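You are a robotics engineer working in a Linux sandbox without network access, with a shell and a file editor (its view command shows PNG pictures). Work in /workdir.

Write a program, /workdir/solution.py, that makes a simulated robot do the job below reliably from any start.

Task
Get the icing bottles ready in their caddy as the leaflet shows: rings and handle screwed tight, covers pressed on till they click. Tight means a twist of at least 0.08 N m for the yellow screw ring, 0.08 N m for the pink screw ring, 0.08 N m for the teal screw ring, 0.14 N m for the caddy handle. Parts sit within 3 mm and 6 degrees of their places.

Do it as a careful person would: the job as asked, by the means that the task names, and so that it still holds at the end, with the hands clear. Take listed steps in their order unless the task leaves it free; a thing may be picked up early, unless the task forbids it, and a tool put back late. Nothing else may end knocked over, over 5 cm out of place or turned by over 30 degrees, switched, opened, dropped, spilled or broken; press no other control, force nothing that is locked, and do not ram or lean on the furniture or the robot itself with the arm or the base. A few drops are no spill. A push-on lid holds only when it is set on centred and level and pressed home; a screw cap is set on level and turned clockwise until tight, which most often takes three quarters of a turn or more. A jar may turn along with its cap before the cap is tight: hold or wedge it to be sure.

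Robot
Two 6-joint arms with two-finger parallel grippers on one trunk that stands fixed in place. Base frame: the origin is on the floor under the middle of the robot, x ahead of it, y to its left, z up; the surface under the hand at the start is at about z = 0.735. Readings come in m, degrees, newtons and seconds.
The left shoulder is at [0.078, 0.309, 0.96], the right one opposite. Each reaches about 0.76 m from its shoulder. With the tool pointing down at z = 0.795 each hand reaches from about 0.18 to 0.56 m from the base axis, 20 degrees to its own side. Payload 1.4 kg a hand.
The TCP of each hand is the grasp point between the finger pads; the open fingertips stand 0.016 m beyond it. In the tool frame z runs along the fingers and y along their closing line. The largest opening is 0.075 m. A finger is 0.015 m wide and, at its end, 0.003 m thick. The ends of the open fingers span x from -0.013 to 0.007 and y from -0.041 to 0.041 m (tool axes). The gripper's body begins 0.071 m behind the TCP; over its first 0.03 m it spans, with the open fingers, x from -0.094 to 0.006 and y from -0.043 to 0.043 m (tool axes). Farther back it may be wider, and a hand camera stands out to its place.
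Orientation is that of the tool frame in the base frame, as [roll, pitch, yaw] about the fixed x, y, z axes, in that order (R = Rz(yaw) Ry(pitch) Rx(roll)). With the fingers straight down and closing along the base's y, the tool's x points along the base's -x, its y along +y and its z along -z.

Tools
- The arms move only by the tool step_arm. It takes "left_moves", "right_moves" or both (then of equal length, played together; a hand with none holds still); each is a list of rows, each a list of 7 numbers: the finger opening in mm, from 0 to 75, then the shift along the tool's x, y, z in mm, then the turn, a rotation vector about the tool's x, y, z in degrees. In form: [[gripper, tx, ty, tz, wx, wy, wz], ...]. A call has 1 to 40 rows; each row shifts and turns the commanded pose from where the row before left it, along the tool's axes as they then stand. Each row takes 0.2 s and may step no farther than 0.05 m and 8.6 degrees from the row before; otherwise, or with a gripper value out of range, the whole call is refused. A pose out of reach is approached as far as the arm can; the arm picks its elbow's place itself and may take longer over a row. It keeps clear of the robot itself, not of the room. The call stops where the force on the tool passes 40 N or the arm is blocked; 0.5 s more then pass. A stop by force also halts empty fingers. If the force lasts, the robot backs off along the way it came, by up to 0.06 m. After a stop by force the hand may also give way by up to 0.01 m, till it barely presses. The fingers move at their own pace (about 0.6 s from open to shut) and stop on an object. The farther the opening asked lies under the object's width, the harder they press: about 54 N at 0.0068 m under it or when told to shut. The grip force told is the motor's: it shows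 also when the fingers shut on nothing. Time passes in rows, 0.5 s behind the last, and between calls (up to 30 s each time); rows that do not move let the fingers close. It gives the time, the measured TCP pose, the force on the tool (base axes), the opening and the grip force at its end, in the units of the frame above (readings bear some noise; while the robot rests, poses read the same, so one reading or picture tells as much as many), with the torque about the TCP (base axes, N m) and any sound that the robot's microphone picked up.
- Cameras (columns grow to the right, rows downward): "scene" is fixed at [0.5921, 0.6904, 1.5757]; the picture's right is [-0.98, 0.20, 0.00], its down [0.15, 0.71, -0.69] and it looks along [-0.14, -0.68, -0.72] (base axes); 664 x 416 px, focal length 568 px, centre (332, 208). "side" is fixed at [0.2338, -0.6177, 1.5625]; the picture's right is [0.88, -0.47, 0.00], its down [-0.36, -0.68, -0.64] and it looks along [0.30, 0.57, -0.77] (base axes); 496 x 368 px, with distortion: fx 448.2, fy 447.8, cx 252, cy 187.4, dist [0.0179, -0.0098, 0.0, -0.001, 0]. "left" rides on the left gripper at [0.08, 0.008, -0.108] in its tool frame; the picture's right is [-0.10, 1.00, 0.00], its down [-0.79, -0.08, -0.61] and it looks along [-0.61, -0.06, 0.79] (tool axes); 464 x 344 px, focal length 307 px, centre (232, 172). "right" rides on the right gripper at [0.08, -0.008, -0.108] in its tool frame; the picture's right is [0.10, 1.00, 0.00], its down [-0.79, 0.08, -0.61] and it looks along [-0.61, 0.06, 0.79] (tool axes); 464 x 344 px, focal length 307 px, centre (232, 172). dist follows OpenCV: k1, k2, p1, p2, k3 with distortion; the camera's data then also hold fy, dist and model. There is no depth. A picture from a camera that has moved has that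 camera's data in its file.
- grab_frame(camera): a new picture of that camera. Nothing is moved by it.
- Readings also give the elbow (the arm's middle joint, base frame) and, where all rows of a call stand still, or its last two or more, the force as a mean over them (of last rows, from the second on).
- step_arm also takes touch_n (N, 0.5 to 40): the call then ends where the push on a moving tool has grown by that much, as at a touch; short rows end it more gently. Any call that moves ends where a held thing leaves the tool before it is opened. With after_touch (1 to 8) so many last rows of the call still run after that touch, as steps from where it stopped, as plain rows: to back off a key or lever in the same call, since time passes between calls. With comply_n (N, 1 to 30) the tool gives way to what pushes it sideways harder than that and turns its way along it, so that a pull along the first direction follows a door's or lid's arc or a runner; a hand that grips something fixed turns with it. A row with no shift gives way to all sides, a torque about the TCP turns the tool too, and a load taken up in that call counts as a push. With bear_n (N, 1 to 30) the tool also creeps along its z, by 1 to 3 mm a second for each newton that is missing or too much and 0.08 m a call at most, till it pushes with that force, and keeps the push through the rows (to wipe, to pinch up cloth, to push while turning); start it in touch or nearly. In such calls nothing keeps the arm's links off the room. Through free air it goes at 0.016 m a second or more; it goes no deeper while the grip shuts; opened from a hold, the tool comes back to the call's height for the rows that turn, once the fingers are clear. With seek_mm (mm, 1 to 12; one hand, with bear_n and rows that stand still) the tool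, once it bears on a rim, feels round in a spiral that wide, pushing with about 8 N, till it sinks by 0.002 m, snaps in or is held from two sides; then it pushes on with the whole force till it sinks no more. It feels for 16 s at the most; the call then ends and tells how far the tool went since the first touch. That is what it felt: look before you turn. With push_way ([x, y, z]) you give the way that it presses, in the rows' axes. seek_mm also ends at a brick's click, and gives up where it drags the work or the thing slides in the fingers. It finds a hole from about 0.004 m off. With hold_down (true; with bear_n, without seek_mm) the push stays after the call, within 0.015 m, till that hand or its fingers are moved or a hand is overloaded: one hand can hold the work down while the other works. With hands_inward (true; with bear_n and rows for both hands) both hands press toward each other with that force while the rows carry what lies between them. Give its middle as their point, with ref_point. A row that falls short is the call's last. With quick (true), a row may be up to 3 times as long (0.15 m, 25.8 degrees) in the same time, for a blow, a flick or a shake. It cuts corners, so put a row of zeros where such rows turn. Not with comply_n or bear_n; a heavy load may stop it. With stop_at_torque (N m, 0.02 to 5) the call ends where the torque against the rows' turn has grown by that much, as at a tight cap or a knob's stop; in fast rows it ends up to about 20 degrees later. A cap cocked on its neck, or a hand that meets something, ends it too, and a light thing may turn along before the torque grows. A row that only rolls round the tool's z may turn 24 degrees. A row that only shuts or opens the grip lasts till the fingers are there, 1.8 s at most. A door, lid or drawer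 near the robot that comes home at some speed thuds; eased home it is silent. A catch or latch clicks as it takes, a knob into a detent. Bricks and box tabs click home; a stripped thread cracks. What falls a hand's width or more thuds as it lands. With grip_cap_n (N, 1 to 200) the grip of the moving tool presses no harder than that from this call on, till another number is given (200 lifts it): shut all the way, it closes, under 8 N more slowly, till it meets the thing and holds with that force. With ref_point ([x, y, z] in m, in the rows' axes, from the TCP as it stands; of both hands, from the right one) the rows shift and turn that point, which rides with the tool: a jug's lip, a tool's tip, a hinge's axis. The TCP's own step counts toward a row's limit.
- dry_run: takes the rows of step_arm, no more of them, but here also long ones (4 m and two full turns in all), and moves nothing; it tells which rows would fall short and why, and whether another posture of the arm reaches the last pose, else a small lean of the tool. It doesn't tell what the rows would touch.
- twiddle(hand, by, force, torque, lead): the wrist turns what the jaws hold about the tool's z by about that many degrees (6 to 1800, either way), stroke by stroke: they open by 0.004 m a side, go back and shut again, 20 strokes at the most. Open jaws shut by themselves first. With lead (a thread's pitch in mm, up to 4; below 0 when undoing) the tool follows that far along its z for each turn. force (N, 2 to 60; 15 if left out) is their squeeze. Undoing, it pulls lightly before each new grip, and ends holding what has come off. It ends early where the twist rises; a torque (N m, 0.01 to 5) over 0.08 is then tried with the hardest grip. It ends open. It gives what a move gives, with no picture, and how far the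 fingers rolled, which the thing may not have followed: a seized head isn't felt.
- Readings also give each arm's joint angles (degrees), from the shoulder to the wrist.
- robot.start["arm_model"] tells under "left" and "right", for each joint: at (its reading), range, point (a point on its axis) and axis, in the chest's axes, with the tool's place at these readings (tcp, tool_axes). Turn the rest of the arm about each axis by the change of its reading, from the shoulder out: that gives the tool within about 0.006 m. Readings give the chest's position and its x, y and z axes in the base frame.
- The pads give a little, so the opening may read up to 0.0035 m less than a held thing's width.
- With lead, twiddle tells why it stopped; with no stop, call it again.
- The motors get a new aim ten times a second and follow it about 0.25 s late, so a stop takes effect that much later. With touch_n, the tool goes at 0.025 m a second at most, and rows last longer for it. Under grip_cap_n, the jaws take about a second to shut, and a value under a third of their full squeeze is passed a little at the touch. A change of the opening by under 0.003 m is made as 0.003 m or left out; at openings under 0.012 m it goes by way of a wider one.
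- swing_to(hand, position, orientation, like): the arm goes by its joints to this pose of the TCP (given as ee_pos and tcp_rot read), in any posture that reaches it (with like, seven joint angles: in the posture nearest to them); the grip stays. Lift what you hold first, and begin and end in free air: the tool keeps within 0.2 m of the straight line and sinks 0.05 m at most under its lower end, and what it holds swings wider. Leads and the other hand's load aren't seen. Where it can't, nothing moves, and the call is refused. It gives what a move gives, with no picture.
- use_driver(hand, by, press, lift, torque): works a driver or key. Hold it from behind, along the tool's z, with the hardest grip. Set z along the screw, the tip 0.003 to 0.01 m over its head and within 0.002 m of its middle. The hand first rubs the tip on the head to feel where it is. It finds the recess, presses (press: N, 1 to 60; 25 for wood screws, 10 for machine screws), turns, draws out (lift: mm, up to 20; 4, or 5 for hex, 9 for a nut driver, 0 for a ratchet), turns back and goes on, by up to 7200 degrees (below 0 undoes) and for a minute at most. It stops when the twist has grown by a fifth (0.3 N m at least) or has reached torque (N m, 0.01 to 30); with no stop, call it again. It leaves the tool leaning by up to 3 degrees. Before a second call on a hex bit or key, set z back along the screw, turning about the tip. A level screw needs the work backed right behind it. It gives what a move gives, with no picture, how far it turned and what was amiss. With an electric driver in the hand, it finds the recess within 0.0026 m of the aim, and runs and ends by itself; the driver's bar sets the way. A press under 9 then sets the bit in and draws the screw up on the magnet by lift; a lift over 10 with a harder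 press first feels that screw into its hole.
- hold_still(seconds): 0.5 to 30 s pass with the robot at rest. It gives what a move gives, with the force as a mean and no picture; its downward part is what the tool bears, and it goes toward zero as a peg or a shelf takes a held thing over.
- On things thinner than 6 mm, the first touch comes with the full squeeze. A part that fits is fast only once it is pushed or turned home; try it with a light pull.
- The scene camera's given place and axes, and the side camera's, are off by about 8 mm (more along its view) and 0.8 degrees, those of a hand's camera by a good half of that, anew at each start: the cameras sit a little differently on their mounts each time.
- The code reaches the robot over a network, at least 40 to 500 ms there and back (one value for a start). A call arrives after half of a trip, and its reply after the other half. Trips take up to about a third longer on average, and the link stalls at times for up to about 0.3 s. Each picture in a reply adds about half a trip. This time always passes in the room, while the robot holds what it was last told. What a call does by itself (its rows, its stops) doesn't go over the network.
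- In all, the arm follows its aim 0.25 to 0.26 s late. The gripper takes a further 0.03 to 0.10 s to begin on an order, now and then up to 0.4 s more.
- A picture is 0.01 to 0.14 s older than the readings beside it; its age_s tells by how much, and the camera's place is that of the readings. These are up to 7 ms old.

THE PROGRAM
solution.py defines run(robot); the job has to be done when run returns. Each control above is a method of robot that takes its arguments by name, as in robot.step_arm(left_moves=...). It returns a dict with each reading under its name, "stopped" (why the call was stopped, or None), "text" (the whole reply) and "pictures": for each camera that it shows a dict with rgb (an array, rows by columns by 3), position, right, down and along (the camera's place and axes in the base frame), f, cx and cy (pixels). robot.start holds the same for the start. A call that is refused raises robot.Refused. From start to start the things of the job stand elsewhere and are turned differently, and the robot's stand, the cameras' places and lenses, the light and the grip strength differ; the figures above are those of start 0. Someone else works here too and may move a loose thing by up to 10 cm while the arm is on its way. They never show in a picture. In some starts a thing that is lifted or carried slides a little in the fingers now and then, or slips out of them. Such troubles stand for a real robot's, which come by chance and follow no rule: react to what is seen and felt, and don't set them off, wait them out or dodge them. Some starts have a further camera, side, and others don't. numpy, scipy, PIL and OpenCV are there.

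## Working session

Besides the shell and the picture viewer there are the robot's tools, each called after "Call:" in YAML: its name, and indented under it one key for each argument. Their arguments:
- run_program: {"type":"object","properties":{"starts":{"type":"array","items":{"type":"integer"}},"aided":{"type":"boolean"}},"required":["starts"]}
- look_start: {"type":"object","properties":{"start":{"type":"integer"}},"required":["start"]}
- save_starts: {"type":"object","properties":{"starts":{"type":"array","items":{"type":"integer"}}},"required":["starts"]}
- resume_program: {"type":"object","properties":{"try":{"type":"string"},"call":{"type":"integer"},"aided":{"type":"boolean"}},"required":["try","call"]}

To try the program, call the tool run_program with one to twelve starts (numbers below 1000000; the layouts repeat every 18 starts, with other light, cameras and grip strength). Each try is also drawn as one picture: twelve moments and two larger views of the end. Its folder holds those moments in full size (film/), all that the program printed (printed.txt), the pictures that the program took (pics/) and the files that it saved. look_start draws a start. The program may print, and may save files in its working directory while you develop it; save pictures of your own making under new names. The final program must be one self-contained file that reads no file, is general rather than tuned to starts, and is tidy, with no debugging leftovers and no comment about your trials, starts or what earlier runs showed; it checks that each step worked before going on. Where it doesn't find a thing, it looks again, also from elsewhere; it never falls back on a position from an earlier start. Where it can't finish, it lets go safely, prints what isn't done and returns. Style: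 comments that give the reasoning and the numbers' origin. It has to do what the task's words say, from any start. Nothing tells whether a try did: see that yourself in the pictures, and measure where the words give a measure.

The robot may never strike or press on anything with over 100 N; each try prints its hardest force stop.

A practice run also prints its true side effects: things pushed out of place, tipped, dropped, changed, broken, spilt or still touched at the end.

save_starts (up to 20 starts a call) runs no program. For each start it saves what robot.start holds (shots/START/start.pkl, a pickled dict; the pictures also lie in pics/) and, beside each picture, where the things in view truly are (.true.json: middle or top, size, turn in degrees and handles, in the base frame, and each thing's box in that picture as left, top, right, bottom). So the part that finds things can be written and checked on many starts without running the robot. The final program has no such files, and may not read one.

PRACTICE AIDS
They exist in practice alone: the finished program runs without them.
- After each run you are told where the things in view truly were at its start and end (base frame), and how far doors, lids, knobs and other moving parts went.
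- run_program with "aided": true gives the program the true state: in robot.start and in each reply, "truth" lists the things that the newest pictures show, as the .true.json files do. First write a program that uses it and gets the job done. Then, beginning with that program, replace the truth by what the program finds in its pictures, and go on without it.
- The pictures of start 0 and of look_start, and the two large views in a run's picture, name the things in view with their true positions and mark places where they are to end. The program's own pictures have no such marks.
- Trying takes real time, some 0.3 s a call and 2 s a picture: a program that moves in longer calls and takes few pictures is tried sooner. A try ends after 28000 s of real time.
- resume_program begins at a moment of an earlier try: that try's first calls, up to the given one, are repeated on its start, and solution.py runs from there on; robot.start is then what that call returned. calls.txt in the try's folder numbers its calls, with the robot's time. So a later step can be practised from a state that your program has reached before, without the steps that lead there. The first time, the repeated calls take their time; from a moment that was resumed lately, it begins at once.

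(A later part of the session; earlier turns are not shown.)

```bash
cd /workdir; cat src/b_vis.py src/d_room.py
```

```text
# ---------------------------------------------------------------- shapes, frames and fitting them to pictures

class Piece:
    """A bit of a part (corners in mm): a convex solid, a flat rim that faces one way, or an open line.

    look tells what lies inside its outline: "any", "dark" (darker than outside), a colour, or None if it only hides.
    """

    def __init__(self, corners, look, facing=None, line=False):
        self.corners, self.look, self.facing, self.line = np.asarray(corners, float) * MM, look, facing, line
        self.middle = self.corners.mean(0)
        self.radius = norm(self.corners - self.middle).max()
        solid = facing is None and not line
        self.planes = np.unique(ConvexHull(self.corners).equations.round(5), axis=0) if solid else None


def lathe(profile, n=32, at=(0, 0)):
    angles = np.arange(n) * 2 * math.pi / n
    return [(at[0] + r * math.cos(a), at[1] + r * math.sin(a), z) for r, z in profile for a in angles]


def octagons(profile, at=(0, 0)):
    return [(at[0] + sx * a, at[1] + sy * b, z) for half, cut, z in profile for sx in (-1, 1) for sy in (-1, 1)
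            for a, b in ((half, half - cut), (half - cut, half))]


def twists_of(T):
    R = T[:3, :3]
    return np.block([[R, np.cross(T[:3, 3], R.T).T], [np.zeros((3, 3)), R]])


class Frame:
    """A pose relative to a parent, and how far it may be off."""

    def __init__(self, local, parent=None, shape=(), mm=0, deg=0):
        self.local, self.parent, self.shape = local, parent, shape
        self.expect(mm, deg)

    def expect(self, mm=0, deg=0):
        """Let fits move the frame by about so much, along and about its own axes, from where it is now."""
        self.prior = self.local
        self.sigma = np.r_[np.broadcast_to(mm, 3) * MM, np.broadcast_to(deg, 3) * DEG]

    @property
    def T(self):
        return self.local if self.parent is None else self.parent.T @ self.local

    def unknowns(self):
        """What can move this frame, each with the motion (shift at the origin, turn) that its six numbers give."""
        return (self.parent.unknowns() if self.parent else []) + ([(self, twists_of(self.T))] if self.sigma.any() else [])

    def offset(self):
        return step_of(inv(self.prior) @ self.local)

    def correct(self, step):
        self.local = self.local @ nudge(step)


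@contextmanager
def held_fast(frames):
    """Keep fits from moving these frames for a while."""
    saved = [(frame, frame.sigma) for frame in frames]
    for frame, _ in saved:
        frame.sigma = np.zeros(6)
    try:
        yield
    finally:
        for frame, sigma in saved:
            frame.sigma = sigma


class Rider:
    """A frame as it rode on its parent at one moment; all riders of a frame share its relative pose."""

    def __init__(self, frame, parent):
        self.frame, self.parent, self.shape = frame, parent, frame.shape

    @property
    def T(self):
        return self.parent.T @ self.frame.local

    def unknowns(self):
        return self.parent.unknowns() + ([(self.frame, twists_of(self.T))] if self.frame.sigma.any() else [])


class TrueChain(Chain):
    """An arm as it truly stands: each joint is some degrees off its reading, by an amount that fits can find.

    Pictures of known places show the tool's position to be read rightly in one posture, with the hand pointing down
    ahead of the shoulder, whatever these amounts are. So they come with a shift of the whole arm that cancels them there.
    """

    def __init__(self, side):
        super().__init__(side)
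        self.plain, self.sigma = Chain(side), np.zeros(6)
        self.tcp = self.tcp + (0, 0, 2.7 * MM)
        self.stand = self.base @ nudge([MM, 0.4 * MM * side, -1.6 * MM, -0.22 * DEG * side, -0.73 * DEG, 0])
        self.gauge = shift(0.393, -0.291 * side, 0.97) @ TOOL_DOWN
        self.gauge_q = self.plain.ik(self.gauge)
        self.correct(np.zeros(6))

    def offset(self):
        return self.zero

    def correct(self, step):
        self.zero = self.zero + step
        error = self.plain.fk(self.gauge_q + self.zero)[:3, 3] - self.gauge[:3, 3]
        self.base = shift(*-error) @ self.stand
        self.base_shift = -self.plain.jacobian(self.gauge_q, self.gauge[:3, 3]) * np.repeat([1, 0], 3)[:, None]


class Posture:
    """The tool's pose at given joint angles; it can be a frame's parent."""

    def __init__(self, chain, q):
        self.chain, self.q, self.zero = chain, q, None

    @property
    def T(self):
        if self.zero is not self.chain.zero:
            self.zero, self.tool = self.chain.zero, self.chain.fk(self.q)
        return self.tool

    def unknowns(self):
        return [(self.chain, self.chain.twists(self.q) + self.chain.base_shift)] if self.chain.sigma.any() else []


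# Colours are told by a = ln(red/green), b = ln(green/blue), by how red a wood is (a - 0.71 b) and by ln(brightness), once
# the picture is balanced so that the table reads TABLE_COLOUR. The ranges enclose pixels sampled from each material.
TABLE_COLOUR = np.array([200.0, 165.0, 115.0])
ANY = (-9, 9)
COLOURS = {
    "table": ((0.06, 0.3), (0.235, 0.5), (-0.15, -0.005), (4.6, 9)),
    "brown": ((0.15, 0.45), (0.16, 0.5), (0, 0.2), (3.4, 5.35)),
    "yellow": ((-0.05, 0.32), (0.6, 9), ANY, (4, 9)),
    "pink": ((0.28, 9), (-0.2, 0.19), (0.2, 9), (4.3, 9)),
    "teal": ((-9, -0.25), (-0.02, 0.4), ANY, (3.6, 9)),
    "blue": ((-9, -0.12), (-0.6, -0.06), ANY, (3.4, 9)),
    "white": ((-0.08, 0.11), (-0.08, 0.19), ANY, (4.75, 9)),
    "grey": ((-0.1, 0.2), (-0.12, 0.255), ANY, (4.1, 9)),
}


def ramp(value, low, high):
    return np.clip((value - low) / (high - low), 0, 1)


def tones(rgb):
    red, green, blue = np.moveaxis(np.log(rgb + 8), -1, 0)
    return red - green, green - blue, red - 1.71 * green + 0.71 * blue, np.maximum(np.maximum(red, green), blue)


def likeness(tone, look):
    like = 1.0
    for value, (low, high), soft in zip(tone, COLOURS[look], (0.03, 0.03, 0.02, 0.12)):
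        like = like * ramp(np.minimum(value - low, high - value), -soft, soft)
    return like


def white_balance(pictures):
    """The gains that give the table, the commonest bright orange in the pictures, its known hue."""
    rgb = np.vstack([pic.rgb[::4, ::4].reshape(-1, 3) for pic in pictures]).astype(np.float32)
    a, b, _, bright = tones(rgb)
    wood = (np.abs(a - 0.18) < 0.13) & (np.abs(b - 0.35) < 0.14) & (bright > 5.05) & (rgb.max(1) < 250)
    gain = TABLE_COLOUR / np.median(rgb[wood], 0) if wood.sum() > 500 else np.ones(3)
    return gain / gain.mean()


class Picture:
    def __init__(self, data, frame, hiders=(), gain=(1, 1, 1)):
        self.frame, self.hiders, self.gain, self.maps = frame, list(hiders), np.float32(gain), {}
        self.f = data["f"]
        self.centre = np.array([data["cx"], data["cy"]]) - 0.5
        self.rgb = cv2.GaussianBlur(np.asarray(data["rgb"], np.uint8), (0, 0), 0.6)
        self.size = np.array(self.rgb.shape[1::-1])

    def map(self, look):
        """For each pixel, 0 to 255: how much it is of a colour, an "edge", or a dark "spot"."""
        if look not in self.maps:
            rgb = self.rgb * self.gain
            shade = np.log(rgb.mean(2) + 25)
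            if look == "edge":
                like = ramp(np.hypot(*np.gradient(cv2.GaussianBlur(shade, (0, 0), 1.0))), 0.015, 0.09)
            elif look == "spot":
                like = ramp(cv2.morphologyEx(shade, cv2.MORPH_BLACKHAT, np.ones((11, 11))), 0.12, 0.36)
            else:
                like = likeness(tones(cv2.GaussianBlur(rgb, (0, 0), 0.6)), look)
            self.maps[look] = (255 * like).astype(np.uint8)
        return self.maps[look]

    @property
    def eye(self):
        return self.frame.T[:3, 3]

    def project(self, points):
        Q = apply(inv(self.frame.T), points)
        return Q[..., :2] / np.maximum(Q[..., 2:], MM) * self.f + self.centre, Q[..., 2]

    def ray(self, uv):
        xy = (np.asarray(uv, float) - self.centre) / self.f
        return np.concatenate([xy, np.ones(xy.shape[:-1] + (1,))], -1) @ self.frame.T[:3, :3].T

    def on_level(self, uv, z):
        way = self.ray(uv)
        return self.eye + way * ((z - self.eye[Z]) / way[..., Z:])

    def sample(self, uv):
        return pick(self.rgb, uv) * self.gain


def pick(image, uv):
    """The image's values at any array of places. OpenCV takes them in rows of limited length."""
    flat = uv.reshape(-1, 2).astype(np.float32)
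    rows = np.pad(flat, ((0, -len(flat) % 256 or 256), (0, 0))).reshape(-1, 256, 2)
    values = cv2.remap(image, rows, None, cv2.INTER_LINEAR, borderMode=cv2.BORDER_REPLICATE)
    return values.reshape((-1,) + image.shape[2:])[:len(flat)].reshape(uv.shape[:-1] + image.shape[2:]).astype(np.float32)


def hidden_by(piece, eye, points, grow):
    """Which of the sight lines from the eye to the points (in the piece's frame) pass through the piece."""
    length = norm(points - eye)
    way = (points - eye) / length[:, None]
    along = np.clip(way @ (piece.middle - eye), 0, length)
    near = norm(eye + way * along[:, None] - piece.middle) < piece.radius + grow
    hidden = np.zeros(len(points), bool)
    if near.any():
        normals = piece.planes[:, :3]
        slope = way[near] @ normals.T
        cut = (grow - normals @ eye - piece.planes[:, 3]) / np.where(np.abs(slope) < 1e-9, 1e-9, slope)
        enter = np.where(slope < 0, cut, 0).max(1).clip(0)
        leave = np.where(slope >= 0, cut, np.inf).min(1)
        hidden[near] = enter < np.minimum(leave, length[near] - MM - 3 * max(grow, 0))
    return hidden


def in_sight(pic, points, others):
    """Which points lie in the picture with none of the other bodies before them."""
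    uv, depth = pic.project(points)
    keep = (depth > 0.01) & (uv > 3).all(1) & (uv < pic.size - 4).all(1)
    camera = pic.eye
    for other in others:
        into = inv(other.T)
        eye = apply(into, camera)
        for piece in other.shape:
            if piece.planes is not None and keep.any():
                keep[keep] = ~hidden_by(piece, eye, apply(into, points[keep]), 1.2 * MM)
    return keep


def outline(pic, body, others=(), spacing=2.0):
    """Visible outline points of a body in its own frame, their outward normals in the picture, their piece numbers."""
    T = body.T
    eye = apply(inv(T), pic.eye)
    P, N, K = [np.zeros((0, 3))], [np.zeros((0, 2))], [np.zeros(0, int)]
    for k, piece in enumerate(body.shape):
        if piece.look is None or piece.facing is not None and unit(eye - piece.middle) @ piece.facing < 0.15:
            continue
        uv, depth = pic.project(apply(T, piece.corners))
        if depth.min() < 0.01 or (uv.max(0) < 0).any() or (uv.min(0) > pic.size).any():
            continue
        if piece.line:
            a = np.arange(len(uv) - 1)
            b = a + 1
        else:
            a = cv2.convexHull(uv.astype(np.float32), returnPoints=False).ravel()
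            b = np.roll(a, -1)
        edge = uv[b] - uv[a]
        length = norm(edge) + 1e-9
        run = np.r_[0, np.cumsum(length)]
        s = np.arange(spacing / 2, run[-1], max(spacing, run[-1] / 160))
        i = np.searchsorted(run, s) - 1
        t = ((s - run[i]) / length[i])[:, None]
        t = t * depth[a[i], None] / (t * depth[a[i], None] + (1 - t) * depth[b[i], None])
        points = piece.corners[a[i]] * (1 - t) + piece.corners[b[i]] * t
        seen = np.ones(len(s), bool)
        # A rim lies in its body's surface, so it is tested a little above that.
        probe = points if piece.facing is None else points + piece.facing * 1.5 * MM
        for own in body.shape:
            if own is not piece and own.planes is not None and not piece.line:
                seen &= ~hidden_by(own, eye, probe, -0.1 * MM)
        P.append(points[seen])
        N.append((np.column_stack([edge[i, 1], -edge[i, 0]]) / length[i, None])[seen])
        K.append(np.full(seen.sum(), k))
    P, N, K = np.vstack(P), np.vstack(N), np.concatenate(K)
    keep = in_sight(pic, apply(T, P), [other for other in list(others) + pic.hiders if other is not body])
    return P[keep], N[keep], K[keep]


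def edges_near(pic, body, uv, N, K, reach):
    """Along each outline normal, in half pixels: where the picture has edges, and how much each is like the part's."""
    s = np.arange(-reach - 2.5, reach + 2.6, 0.5)
    line = uv[:, None] + N[:, None] * s[None, :, None]
    across = np.column_stack([N[:, 1], -N[:, 0]])[:, None]
    colour = sum(pic.sample(line + across * k) for k in (-1, 0, 1)) / 3
    change = (colour[:, 2:] - colour[:, :-2])[:, 4:-4]
    slope = norm(change)
    contrast = slope / (colour.mean(2)[:, 5:-5] + 40)
    # Wood grain and noise stay under a contrast of about 0.07.
    weight = contrast ** 2 / (contrast ** 2 + 0.07 ** 2) * (0.7 + 0.5 * np.minimum(contrast, 0.6))
    looks = np.array([piece.look for piece in body.shape])[K]
    for look in set(looks):
        rows = looks == look
        if look == "dark":
            weight[rows] *= change[rows].sum(2) > 0
        elif look != "any":
            like = likeness(tones(colour[rows]), look)
            weight[rows] *= 0.1 + 0.9 * np.clip(like[:, :-10] - 0.8 * like[:, 10:], 0, 1)
    before, here, after = slope[:, :-2], slope[:, 1:-1], slope[:, 2:]
    fraction = np.clip(0.5 * (before - after) / np.minimum(before - 2 * here + after, -1e-9), -1, 1)
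    return s[6:-6] + 0.5 * fraction, ((here >= before) & (here > after)) * weight[:, 1:-1]


def fit(pairs, others=(), reaches=(10, 6, 3, 2)):
    """Move all uncertain frames until each (picture, body) outline lies on the picture's edges.

    Edges are looked for within each reach (pixels) in turn. Returns for each pair how well each point is borne out, 0 to 1.
    """
    index = {}
    for pic, body in pairs:
        for unknown, _ in pic.frame.unknowns() + body.unknowns():
            index.setdefault(unknown, 6 * len(index))
    sigma = np.concatenate([np.zeros(0)] + [unknown.sigma for unknown in index])
    support = [np.zeros(0)] * len(pairs)
    for reach in reaches:
        seen = []
        for i, (pic, body) in enumerate(pairs):
            P, N, K = outline(pic, body, others)
            support[i] = np.zeros(0)
            if len(P) >= 3:
                uv = pic.project(apply(body.T, P))[0]
                seen.append((i, P, N, uv) + edges_near(pic, body, uv, N, K, reach + 1))
        for width in np.maximum(reach * np.array([0.6, 0.4, 0.3]), 0.6):
            H, pulls = np.eye(len(sigma)), np.zeros(len(sigma))
            for i, P, N, first_uv, at, score in seen:
                pic, body = pairs[i]
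                points = apply(body.T, P)
                uv, depth = pic.project(points)
                miss = at - ((uv - first_uv) * N).sum(1)[:, None]
                like = score / (1 + (miss / width) ** 2) ** 2
                best = np.arange(len(like)), like.argmax(1)
                support[i] = like[best]
                rate = np.column_stack([N, -(N * (uv - pic.centre)).sum(1) / pic.f]) * (pic.f / depth)[:, None]
                rate = rate @ pic.frame.T[:3, :3].T
                rate = np.hstack([rate, np.cross(points, rate)])
                moves = np.zeros((6, len(sigma)))
                for sign, frame in ((1, body), (-1, pic.frame)):
                    for unknown, twists in frame.unknowns():
                        moves[:, index[unknown]:index[unknown] + 6] += sign * twists
                moves *= sigma
                # Neighbouring points share their errors, so four of them count as one.
                weight = support[i] / (4 * max(0.6, width / 2) ** 2)
                H += moves.T @ (rate.T @ (rate * weight[:, None])) @ moves
                pulls += moves.T @ (rate.T @ (weight * miss[best]))
            if index:
                off = np.concatenate([unknown.offset() for unknown in index]) / np.where(sigma > 0, sigma, np.inf)
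                step = np.linalg.solve(H, pulls - off) * sigma
                for unknown, k in index.items():
                    unknown.correct(step[k:k + 6])
    return support


# ---------------------------------------------------------------- keeping clear of things

FAR = 0.05
# The robot itself refuses to bring its arms nearer to each other than about 55 mm between these balls.
ARM_GAP = 0.075


def gap_to_posts(balls, posts):
    """The least gap, up to FAR, between each set of balls and the posts.

    A post is a prism on the table over a line with a margin round it: (x0, y0, x1, y1, margin, z of its top).
    """
    x, y, z, radius = balls.reshape(-1, 4).T
    gap = np.full(len(x), FAR)
    for x0, y0, x1, y1, margin, top in posts:
        ex, ey = x1 - x0, y1 - y0
        span = margin + radius + FAR
        near = np.nonzero((z - radius < top + FAR) & (np.abs(x - x0 - ex / 2) < span + abs(ex) / 2)
                          & (np.abs(y - y0 - ey / 2) < span + abs(ey) / 2))[0]
        dx, dy, above = x[near] - x0, y[near] - y0, z[near] - top
        t = np.clip((dx * ex + dy * ey) / (ex * ex + ey * ey + 1e-12), 0, 1)
        beside = np.hypot(dx - t * ex, dy - t * ey) - margin
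        distance = np.where((beside > 0) & (above > 0), np.hypot(beside, above), np.maximum(beside, above))
        gap[near] = np.minimum(gap[near], distance - radius[near])
    return gap.reshape(balls.shape[:-1]).min(-1)


def height(balls):
    return (balls[..., Z] - balls[..., 3]).min(-1) - TABLE_Z


def gap_between(balls, fixed):
    gap = np.full(balls.shape[:-2], np.inf)
    for ball in fixed:
        gap = np.minimum(gap, (norm(balls[..., :3] - ball[:3]) - balls[..., 3]).min(-1) - ball[3])
    return gap


def bulk_of(arm, q=None):
    """Balls that cover an arm with its fingers and its load, as it stands or in given postures."""
    q = arm.q if q is None else q
    held = [carried(arm.in_hand, arm.load.balls)] if arm.load else []
    return np.concatenate([arm_balls(arm.chain, q), carried(arm.chain.fk(q), np.vstack([finger_balls(max(arm.width, arm.opening))] + held))], -2)


def between(a, b):
    return np.linspace(a, b, math.ceil(np.abs(b - a).max() / (2 * DEG)) + 2)


def raised(chain, q, level):
    """The postures that lift the tool straight up to a level, drawn in toward the shoulder where reach runs out."""
    T, path = chain.fk(q), [q]
    need = min(joint_room(q), 3 * DEG) - DEG
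    inward = unit((chain.base - T)[:3, 3] * (1, 1, 0)) * np.arange(0, 0.03, 0.001)[:, None]
    count = math.ceil((level - T[Z, 3]) / 0.01)
    for rise in [(level - T[Z, 3]) / max(count, 1)] * count:
        options = shift(inward[:, X], inward[:, Y], rise) @ T
        postures = chain.ik(options)
        good = np.nonzero(joint_room(postures) >= need)[0]
        if not len(good):
            break
        T = options[good[0]]
        path.append(postures[good[0]])


# The robot's own stand: the slab that carries the arms, and the post behind its middle.
STAND = [(0.07, -0.36, 0.07, 0.36, 0.1, 0.89), (0, -0.05, 0, 0.05, 0.1, 2.0)]
# Until the table has been looked over: anything up to 0.145 m tall may stand on it, the leaflets begin 0.7 m ahead,
# and there are taller things off to the right.
UNSEEN = [(0.5, -1, 0.5, 1, 0.4, 0.88), (0.95, -1, 0.95, 1, 0.25, 1.1), (0.2, -0.68, 0.6, -0.68, 0.2, 0.94)]


class Trouble(Exception):
    """A step didn't work out; it is tried anew from what a fresh look shows."""


class Room:
    """The arms and what stands round them."""

    def __init__(self, robot):
        self.arms = [Arm(robot, "left", -1), Arm(robot, "right", 1)]
        self.parts, self.fixtures, self.free_table, self.margin = [], None, None, 45 * MM
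        self.doubts = []

    def other(self, arm):
        return self.arms[arm is self.arms[0]]

    def posts(self, but=()):
        if self.fixtures is None:
            return STAND + UNSEEN
        but = list(but) + [arm.load for arm in self.arms]
        # The heights of things well beyond the parts aren't known, so the arms keep out of there.
        places = np.array([part.middle for part in self.parts])
        far, right = max(0.7, places[:, X].max() + 0.035) + 0.25, min(-0.5, places[:, Y].min() - 0.14) - 0.2
        walls = [(far, -1, far, 1, 0.25, 1.1), (0.2, right, 0.6, right, 0.2, 0.94)]
        return STAND + walls + self.fixtures + self.doubts + [post for part in self.parts if part not in but for post in part.posts]

    def clearance(self, arm, q):
        balls = bulk_of(arm, q)
        return np.minimum(gap_to_posts(balls, self.posts()), height(balls))

    def home(self, arm):
        """A posture out of the other arm's way, high over the table's corner."""
        return arm.plain.ik(shift(0.27, -0.42 * arm.side, 1.02) @ leaning(-0.5 * arm.side, 0))

    def route(self, arm, goal):
        """Up, across and down, as low as is clear. Posts have no overhangs, so the way up from a clear pose is clear."""
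        routes = []
        for level in min(arm.T[Z, 3], arm.chain.fk(goal)[Z, 3]) + np.arange(0, 0.4, 0.02):
            up, down = raised(arm.chain, arm.q, level), raised(arm.chain, goal, level)
            across = between(up[-1], down[-1])
            routes.append((self.clearance(arm, across).min(), [leg for leg in (up, across, down[::-1]) if len(leg) > 1]))
            if routes[-1][0] >= self.margin:
                break
        widest = max(gap for gap, _ in routes)
        if widest < 0.3 * self.margin:
            raise Trouble(f"no clear way for the {arm.hand} arm")
        return next(legs for gap, legs in routes if gap >= min(self.margin, widest - 2 * MM))

    def apart(self, arm, postures):
        """Whether an arm keeps clear of the other one in all these postures."""
        return gap_between(bulk_of(arm, postures), bulk_of(self.other(arm))).min() > ARM_GAP

    def make_way(self, arm, postures):
        if not self.apart(arm, postures):
            other = self.other(arm)
            self.follow(other, self.route(other, self.home(other)))

    def travel(self, arm, goal):
        legs = self.route(arm, goal)
        self.make_way(arm, np.vstack(legs))
        self.follow(arm, legs)

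    def follow(self, arm, legs):
        arm.more_lag[:], arm.tool.local = 0, np.eye(4)
        for leg in legs:
            if not arm.sure and self.clearance(arm, arm.q) >= self.margin:
                arm.swing(arm.read)
            if not arm.drive(paced(arm.chain, leg, 0.6 if arm.load else 1)):
                raise Trouble(f"the {arm.hand} arm was stopped on its way: {arm.reply['stopped']}")

    def views(self, arm, target, row, distances):
        """Clear postures in which a point shows at a row of the hand's picture, with the camera's place in each."""
        heading, zenith, distance = grid(np.arange(0, 360, 10) * DEG, np.arange(-10, 86, 6) * DEG, distances)
        ray = arm.camera.local[:3, :3] @ unit([0, (row - 172) / 307, 1])
        T = leaning(heading, zenith - math.atan2(-ray[X], ray[Z]))
        eyes = target - apply(T, ray) * distance[:, None]
        T[:, :3, 3] = eyes - apply(T, arm.camera.local[:3, 3])
        q = arm.chain.ik(T)
        good = joint_room(q) > 5 * DEG
        good[good] = self.clearance(arm, q[good]) > self.margin
        return q[good], eyes[good]
```

```bash
cd /workdir; cat src/e_parts.py src/f_find.py src/g_survey.py
```

```text
# ---------------------------------------------------------------- the parts

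# Sizes (mm) come from outlines fitted to close pictures. Each part's z runs along its axis, from the face it sits on.
# The leaflet's view from above gives the pockets' colours, with the brush's hole toward -y.
POCKETS = {"pink": (0, 52), "yellow": (-45.03, -26), "teal": (45.03, -26)}
BRUSH_HOLE = (0, -68)
CADDY_TOP = 27.4


def shape_of(kind, colour):
    if kind == "caddy":
        return ([Piece(lathe([(94, 0), (94, CADDY_TOP)], 72), "brown"),
                 Piece(lathe([(6.4, CADDY_TOP - 0.3)], 20, BRUSH_HOLE), "dark", UP),
                 Piece(lathe([(3.7, CADDY_TOP), (3.7, 39.4), (2, 42)], 12), "any")]
                + [Piece(octagons([(22.8, 3.3, CADDY_TOP - 0.3)], at), "any", UP) for at in POCKETS.values()])
    if kind == "bottle":
        return [Piece(octagons([(21, 4.5, 0), (22, 4.5, 1), (22, 4.5, 73), (15, 3, 82)]), colour),
                Piece(lathe([(11.7, 81), (11.7, 93.5)], 24), "white"), Piece(lathe([(7.35, 92.5), (6.5, 102)], 20), "any")]
    if kind == "nozzle":
        return [Piece(lathe([(10.85, 0), (10.85, 0.8)], 24), "any"), Piece(lathe([(9.1, 0.3), (8.9, 13.8), (2.3, 34)], 24), "any")]
    if kind == "ring":
        return [Piece(lathe([(16.2, 0), (16.2, 15.5), (15.6, 16)], 28), colour), Piece(lathe([(9.45, 16)], 20), "any", UP),
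                Piece(lathe([(13, 0)], 20), "any", -UP)]
    if kind == "cover":
        return [Piece(lathe([(12.15, 0), (12.15, 13.6), (8.6, 29.4), (6.5, 31)], 24), "white"), Piece(lathe([(10, 0)], 20), "dark", -UP)]
    if kind == "handle":
        return [Piece(lathe([(7.9, 0), (7.9, 15.8), (5.87, 18.5)], 16), "any"), Piece(lathe([(5.87, 5), (5.87, 150)], 16), "any"),
                Piece(lathe([(10.3, 136.6), (14.6, 141.4), (14.6, 156), (8.8, 163)], 20), "brown")]
    return [Piece(lathe([(5.55, 0), (5.55, 66.7)], 16), "blue"), Piece(lathe([(5.35, 66), (5.35, 85.9)], 16), "any"),
            Piece(lathe([(4.4, 85), (5.3, 94), (1.6, 107)], 16), "any")]


def lying(height, tilt):
    return shift(0, 0, height * MM) @ turn(Y, tilt * DEG)


# The ways each kind can rest on the table, the usual one first, with the turn about the vertical after which it looks the same.
STANDING = np.eye(4)
RESTS = {
    "caddy": [(STANDING, 360)],
    "bottle": [(STANDING, 90), (lying(22, 90), 360)],
    "nozzle": [(STANDING, 0), (lying(10.7, 98.5), 360)],
    "ring": [(STANDING, 0), (lying(16, 180), 0), (lying(16.2, 90), 360)],
    "cover": [(lying(12.06, 97), 360), (STANDING, 0)],
    "handle": [(lying(7.9, 87.3), 360)],
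    "brush": [(shift(0, 0, 5 * MM), 0), (lying(5.5, 90), 360)],
}


def marks_of(kind, colour):
    """Points on a part and what a picture shows there. The first group's patch of colour is what betrays the part."""
    marks = {
        "caddy": [("brown", lathe([(88, CADDY_TOP), (88, 4)], 10)), ("edge", lathe([(6.4, CADDY_TOP)], 6, BRUSH_HOLE)),
                  ("edge", [(x + a, y + b, CADDY_TOP) for x, y in POCKETS.values() for s in (-22.8, 22.8) for t in (-14, 0, 14)
                            for a, b in ((s, t), (t, s))])],
        "bottle": [(colour, octagons([(19.5, 4, 3), (19.5, 4, 70)])), ("white", lathe([(9, 90)], 4))],
        "nozzle": [("grey", lathe([(10, 0.8)], 10)), ("spot", [(0, 0, 33.5)])],
        "ring": [(colour, lathe([(14, 2), (14, 14)], 8))],
        "cover": [("white", lathe([(9.8, 4), (9.8, 13), (6, 28)], 6))],
        "handle": [("brown", lathe([(11.5, 143), (11.5, 157)], 6)), ("grey", lathe([(3, z) for z in range(4, 135, 16)], 2))],
        "brush": [("blue", lathe([(3, 36), (3, 50), (3, 63)], 4)), ("grey", lathe([(2, 75), (2, 95)], 3))],
    }[kind]
    return [(look, np.array(points, float) * MM) for look, points in marks]


# What each kind weighs (N), from how far it pulls the arm down.
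WEIGHTS = {"bottle": 2.0, "handle": 0.8}


class Part(Frame):
    """One thing of the job. Its parent is a spot on the table, the tool that holds it or the part it sits on."""

    def __init__(self, kind, colour=None):
        super().__init__(np.eye(4), None, shape_of(kind, colour))
        self.kind, self.colour, self.marks = kind, colour, marks_of(kind, colour)
        self.name, self.weight, self.rest = f"{colour} {kind}" if colour else kind, WEIGHTS.get(kind, 0), None
        # Each solid piece as a cylinder about the axis: its lower end, upper end and radius.
        self.spans = np.array([(piece.corners[:, Z].min(), piece.corners[:, Z].max(), norm(piece.corners[:, :2]).max())
                               for piece in self.shape if piece.planes is not None])
        self.length, self.width = self.spans[:, 1].max(), 2 * self.spans[:, 2].max()
        self.balls = np.array([(0, 0, z, radius) for low, high, radius in self.spans
                               for z in np.linspace(low, high, 2 * math.ceil((high - low) / radius / 2) + 1)[1::2]])

    @property
    def middle(self):
        return apply(self.T, UP * self.length / 2)

    @property
    def posts(self):
        T, posts = self.T, []
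        for low, high, radius in self.spans:
            a, b = apply(T, UP * low), apply(T, UP * high)
            inset = (b - a) * min(0.5, radius / (high - low) / 2)
            posts.append((*(a + inset)[:2], *(b - inset)[:2], radius, max(a[Z], b[Z]) + radius * norm(T[:2, Z])))
        return posts

    def attach(self, parent, local, mm=0, deg=0):
        self.parent, self.local, self.rest, self.shape = parent, local, None, shape_of(self.kind, self.colour)
        self.expect(mm, deg)

    def lay(self, spot, rest, mm=4.0):
        """Let it rest at a spot on the table, where fits may slide it and, unless it is round, turn it."""
        local, period = RESTS[self.kind][rest]
        self.attach(Frame(spot, mm=(mm, mm, 0.3), deg=(0, 0, 2 * mm * (period > 0))), local)
        self.rest = rest
        if self.kind == "brush" and rest == 0:
            # The brush's stand hides its lowest 31 mm.
            self.shape.append(Piece(lathe([(18, -5), (18, 31)], 8), None))
        return self


# ---------------------------------------------------------------- finding parts in pictures

WORK_AREA = np.array([(0.12, -0.62), (0.86, 0.62)])


def shows(pic, look, uv):
    return pick(pic.map(look), uv) / 255 * ((uv > 0) & (uv < pic.size - 1)).all(-1)


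def marks_seen(pic, part, poses):
    """For each of many poses, 0 to 1: how well the picture bears out the part's marks."""
    return np.mean([shows(pic, look, pic.project(apply(poses, points))[0]).mean(1) for look, points in part.marks], 0)


def patches(pic, part, rest):
    """Places on the table where a patch in the picture has the colour and about the size of the part."""
    look, points = part.marks[0]
    points = apply(RESTS[part.kind][rest][0], points)
    size = norm(points[:, None] - points).max()
    mask = cv2.morphologyEx((pic.map(look) > 128).astype(np.uint8), cv2.MORPH_CLOSE, np.ones((3, 3)))
    _, _, stats, centres = cv2.connectedComponentsWithStats(mask)
    places = pic.on_level(centres, TABLE_Z + points[:, Z].mean())
    depth = pic.project(places)[1]
    span = stats[:, 2:4].max(1) * depth / pic.f / size
    good = ((stats[:, 4] >= 5) & (depth < 0.65) & (span > 0.35) & (span < 2.2)
            & (places[:, :2] > WORK_AREA[0]).all(1) & (places[:, :2] < WORK_AREA[1]).all(1))
    return places[good][in_sight(pic, places[good], pic.hiders)]


def guesses(pictures, part, rest, place):
    """The few spots near a place where the part's marks fit best, each turned in a clearly different way."""
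    local, period = RESTS[part.kind][rest]
    points = apply(local, part.marks[0][1])
    centre = points.mean(0)
    far = max(norm((apply(local, marks) - centre)[:, :2]).max() for _, marks in part.marks)
    steps = np.linspace(-1, 1, 11) * (0.006 + 0.15 * norm(points - centre).max())
    x, y, yaw = grid(place[X] + steps, place[Y] + steps, np.arange(0, period * DEG + 1e-6, min(15 * DEG, 0.005 / far)))
    spots = shift(x, y, TABLE_Z) @ turn(Z, yaw) @ shift(*-centre[:2])
    score = np.mean([marks_seen(pic, part, spots @ local) for pic in pictures], 0)
    enough, period = max(0.35, score.max() - 0.12), max(period, 1) * DEG
    for _ in range(4):
        best = score.argmax()
        if score[best] >= enough:
            yield spots[best]
        score = score * (np.abs(wrap(yaw - yaw[best], period)) > period / 9)


def proof(pic, part, support, others):
    """0 to 1: how well a picture agrees with the part's outline and colours, and shows the table round it."""
    P, N, _ = outline(pic, part, others)
    if len(P) < 16:
        return 0.0
    uv, depth = pic.project(apply(part.T, P))
    beyond = uv + N * np.maximum(4, 4 * MM * pic.f / depth)[:, None]
    bare = in_sight(pic, pic.on_level(beyond, TABLE_Z), [part] + list(others) + pic.hiders)
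    ground = shows(pic, "table", beyond) + (part.kind == "brush") * shows(pic, "brown", beyond)
    around = (ground[bare].sum() + 1) / (bare.sum() + 2)
    return (support.mean() * marks_seen(pic, part, part.T[None])[0]) ** 0.5 * around


def candidates(pictures, kind, colour, others, rests=(0,)):
    """Every distinct thing in the pictures that might be such a part, as (proof, part), the best first."""
    found, probe = [], Part(kind, colour)
    for rest in rests:
        seen = [(pic, place) for pic in pictures for place in patches(pic, probe, rest)
                if not any(covers(other, place) for other in others)]
        seen.sort(key=lambda entry: norm(entry[0].eye - entry[1]))
        while seen:
            same = [norm(place - seen[0][1]) < 0.012 + 0.1 * probe.width for _, place in seen]
            group = [entry for entry, near in zip(seen, same) if near][:3]
            seen = [entry for entry, near in zip(seen, same) if not near]
            for spot in guesses([pic for pic, _ in group], probe, rest, np.mean([place for _, place in group], 0)):
                part = Part(kind, colour).lay(spot, rest)
                fit([(pic, part) for pic, _ in group], others, (6, 3))
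                views = [pic for pic in pictures if in_sight(pic, apply(part.T, part.marks[0][1]), pic.hiders).mean() > 0.5]
                pairs = [(pic, part) for pic in sorted(views, key=lambda pic: norm(pic.eye - part.middle))[:4]]
                proofs = [proof(pic, part, support, others) for (pic, _), support in zip(pairs, fit(pairs, others, (3,)))]
                found.append((np.mean(sorted(proofs)[-2:] or 0), part))
    distinct = []
    for score, part in sorted(found, key=lambda entry: -entry[0]):
        if all(norm(part.middle - old.middle) > 0.018 for _, old in distinct):
            distinct.append((score, part))
    return distinct


def covers(part, place):
    """Whether a place lies within the part's footprint."""
    return gap_to_posts(np.array([[place[X], place[Y], TABLE_Z, 0]]), part.posts) < 0


# ---------------------------------------------------------------- getting to know the robot and the table

# How far the joints' zeros differ from their readings (deg), judged from fits at many starts of the robot.
JOINT_ERRORS = np.radians([0.6, 0.5, 0.9, 1.8, 1.5, 2.5])
KIT = ([("bottle", colour, 1) for colour in POCKETS] + [("brush", None, 1), ("handle", None, 1)]
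       + [("ring", colour, 1) for colour in POCKETS] + [("cover", None, 3), ("nozzle", None, 3)])
# The least proof that counts as having found a part. Right finds mostly score twice this.
ENOUGH = {"caddy": 0.3, "bottle": 0.2, "brush": 0.17, "handle": 0.25, "ring": 0.33, "cover": 0.33, "nozzle": 0.3}
CELL = 4 * MM


def cells_in(low, high, spacing):
    return np.column_stack(grid(np.arange(low[X], high[X], spacing), np.arange(low[Y], high[Y], spacing), TABLE_Z))


def in_order(arm, postures):
    """The postures, each time the one nearest to where the arm is."""
    postures = list(postures)
    while postures:
        yield postures.pop(int(np.argmin([np.abs(q - arm.q).max() for q in postures])))


def covering_views(room, cells, count, used=()):
    """For each free arm, postures whose pictures together show the cells well, each from several places and none as in used."""
    x, y, z, heading, lean = grid(np.arange(0.2, 0.6, 0.05), np.arange(-0.5, 0.51, 0.06), (0.95, 0.99, 1.04),
                                  np.arange(-75, 76, 25) * DEG, np.arange(-40, 21, 15) * DEG)
    options, cameras = [], []
    free = [arm for arm in room.arms if not arm.load]
    for arm in free:
        q = arm.chain.ik(shift(x, y, z) @ leaning(heading, lean))
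        q = q[joint_room(q) > 5 * DEG]
        q = q[room.clearance(arm, q) > room.margin]
        options += [(arm, posture) for posture in q]
        cameras.append(arm.chain.fk(q) @ arm.camera.local)
    cameras = np.vstack(cameras)
    eyes, Q = cameras[:, :3, 3], apply(inv(cameras), cells)
    u, v = np.moveaxis(Q[..., :2] / np.maximum(Q[..., 2:], MM) * 307, -1, 0)
    # Shut fingers hide a wedge that begins 40 pixels above the picture's middle.
    worth = (np.abs(u) < 210) & (np.abs(v) < 150) & (np.abs(u) > 0.66 * (v + 65))
    worth = worth * ramp(-norm(Q), -0.55, -0.3) * ramp((eyes[:, Z:] - TABLE_Z) / norm(Q), 0.4, 0.7)
    need, fresh, chosen = np.ones(len(cells)), np.ones(len(eyes)), []
    for eye in used:
        fresh *= 0.5 + 0.5 * ramp(norm(eyes - eye), 0.02, 0.08)
    for _ in range(count):
        best = (worth @ need ** 2 * fresh).argmax()
        need *= 1 - 0.5 * worth[best]
        fresh *= 0.4 + 0.6 * ramp(norm(eyes - eyes[best]), 0.02, 0.1)
        chosen.append(options[best])
    return {arm: [q for owner, q in chosen if owner is arm] for arm in free}


def look_over(room, cells, count, used=(), finger_pictures=None):
    """Pictures that show the cells. With finger_pictures, a few with the fingers apart are added to that list."""
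    pictures = []
    for arm, postures in covering_views(room, cells, count, used).items():
        openings = [] if finger_pictures is None else [60 * MM, 12 * MM, 28 * MM, 44 * MM, FULL_OPENING]
        for q in in_order(arm, postures):
            room.travel(arm, q)
            if openings:
                arm.set_fingers(openings.pop())
                finger_pictures.append((arm.snap(), arm.tool))
            if arm.opening > 0:
                arm.set_fingers(0)
            pictures.append(arm.snap())
    return pictures


def look_round(room, arm, target):
    """Seven pictures of a place from postures that differ as much as they can in every joint."""
    q, eyes = room.views(arm, target, 100, np.arange(0.24, 0.45, 0.03))
    distance = norm(eyes - target)
    zenith = np.arccos((eyes - target)[:, Z] / distance)
    chosen = []
    for _ in range(7):
        novelty = np.min([np.abs(q - old).sum(1) for old in chosen], 0) if chosen else -2 * zenith
        chosen.append(q[(3 * distance - 0.7 * novelty + 4 * np.maximum(zenith - 55 * DEG, 0)).argmin()])
    pictures = []
    for posture in in_order(arm, chosen):
        room.travel(arm, posture)
        pictures.append(arm.snap())
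    return pictures


def caddy_in(pictures):
    """The caddy as the one picture that shows it best has it, or None."""
    found = [entry for pic in pictures for entry in candidates([pic], "caddy", None, [])[:1]]
    score, caddy = max(found, key=lambda entry: entry[0], default=(0, None))
    return caddy if score > ENOUGH["caddy"] else None


def adjust(room, pairs, others, reaches):
    """Fit the arms' and cameras' errors together with the parts' places."""
    for arm in room.arms:
        arm.chain.sigma = JOINT_ERRORS
        arm.camera.expect(2, 0.4)
    support = fit(pairs + room.finger_pairs, others, reaches)
    for arm in room.arms:
        arm.chain.sigma = np.zeros(6)
        arm.camera.expect()
    return support[:len(pairs)]


def calibrate(room, pictures):
    """Find the caddy, and from it how each arm's joints are off. Returns the caddy and its pictures."""
    for _ in range(3):
        caddy = caddy_in(pictures[::-1][:30])
        target = caddy.middle if caddy else np.array([0.5, 0, TABLE_Z])
        views = [pic for arm in room.arms for pic in look_round(room, arm, target)]
        caddy, pictures = caddy_in(views), pictures + views
        if caddy:
            caddy.parent.expect((30, 30, 0.3), (0, 0, 8))
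            support = adjust(room, [(pic, caddy) for pic in views], (), (40, 30, 20, 14, 10, 6, 6, 3, 2))
            if np.median([s.mean() if len(s) else 0 for s in support]) > 0.3:
                caddy.parent.expect((4, 4, 0.3), (0, 0, 3))
                return caddy, views
    raise Trouble("the caddy was not found")


def best_views(pictures, part, others, count):
    seen = [pic for pic in pictures if in_sight(pic, part.middle[None], pic.hiders + [p for p in others if p is not part])[0]]
    return sorted(seen, key=lambda pic: norm(pic.eye - part.middle))[:count]


def find_kit(pictures, caddy):
    """The parts that the pictures show, and the names of those they don't."""
    parts, missing = [caddy], []
    for kind, colour, count in KIT:
        # Things of another kit lie farther off, so of two likely finds the one nearer to the caddy is preferred.
        found = [(score - max(0, norm(part.middle - caddy.middle) - 0.42), part)
                 for score, part in candidates(pictures, kind, colour, parts)]
        found = [part for score, part in sorted(found, key=lambda entry: -entry[0]) if score > ENOUGH[kind]][:count]
        parts += found
        missing += [Part(kind, colour).name] * (count - len(found))
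    return parts, missing


def map_table(room, pictures):
    """Note where the table is free, and put posts where something stands that is no part of the job."""
    cells = cells_in(*WORK_AREA, CELL)
    shape = len(set(cells[:, X])), len(set(cells[:, Y]))
    bare = np.zeros(len(cells))
    for pic in pictures:
        uv, depth = pic.project(cells)
        bare = np.maximum(bare, shows(pic, "table", uv) * (depth > 0.1) * (depth < 0.7))
    posts = [post for part in room.parts if part.kind != "brush" for post in part.posts]
    under_parts = gap_to_posts(np.column_stack([cells, 0 * bare])[:, None], posts) < 10 * MM
    free = cv2.morphologyEx(((bare > 0.6) | under_parts).reshape(shape).astype(np.uint8), cv2.MORPH_CLOSE, np.ones((3, 3)))
    _, labels, stats, _ = cv2.connectedComponentsWithStats(cv2.morphologyEx(free, cv2.MORPH_OPEN, np.ones((5, 5))))
    free = (labels == 1 + stats[1:, 4].argmax()).astype(np.uint8)
    room.free_table = CELL * cv2.distanceTransform(np.pad(free, 1), cv2.DIST_L2, 5)[1:-1, 1:-1]
    table = cv2.fillConvexPoly(0 * free, cv2.convexHull(cv2.findNonZero(np.uint8(room.free_table > 0.025))), 1)
    clutter = cv2.morphologyEx(cv2.dilate(table, np.ones((5, 5))) * (1 - free), cv2.MORPH_OPEN, np.ones((3, 3)))
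    room.fixtures = []
    for contour in cv2.findContours(clutter, cv2.RETR_EXTERNAL, cv2.CHAIN_APPROX_SIMPLE)[0]:
        corners = WORK_AREA[0] + CELL * cv2.boxPoints(cv2.minAreaRect(contour))[:, ::-1]
        short, long = sorted(corners[[1, 3]] - corners[0], key=norm)
        middle, half = corners.mean(0), (long - unit(long) * norm(short) * 0.8) / 2
        # The leaflets lie behind the far wall. Of the rest the brush's stand is the tallest near the parts, at 36 mm.
        if middle[X] < 0.72:
            room.fixtures.append((*(middle - half), *(middle + half), norm(short) / 2 + CELL / 2, TABLE_Z + 0.038))


def survey(room):
    """Calibrate, find every part and map the table."""
    for arm in room.arms:
        arm.swing(arm.read)
    cells, room.finger_pairs = cells_in((0.2, -0.5), (0.79, 0.51), 0.03), []
    pictures = look_over(room, cells, 18, finger_pictures=room.finger_pairs)
    for arm in room.arms:
        own = [pic for pic in pictures if pic.frame.frame is arm.camera]
        arm.gain = white_balance(own)
        for pic in own:
            pic.gain = np.float32(arm.gain)
    fit(room.finger_pairs, reaches=(30, 20, 12, 8, 5, 3, 2))
    caddy, views = calibrate(room, pictures)
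    pictures += views
    for attempt in range(3):
        if attempt:
            pictures += look_over(room, cells, 10, [pic.eye for pic in pictures])
        with held_fast(pic.frame.parent for pic in pictures):
            room.parts, missing = find_kit(pictures, caddy)
        if not missing:
            break
    pairs = [(pic, part) for part in room.parts for pic in best_views(pictures, part, room.parts, 14 if part is caddy else 5)]
    adjust(room, pairs, room.parts, (4, 3, 2))
    map_table(room, pictures)
    room.margin = 25 * MM
    return missing
```

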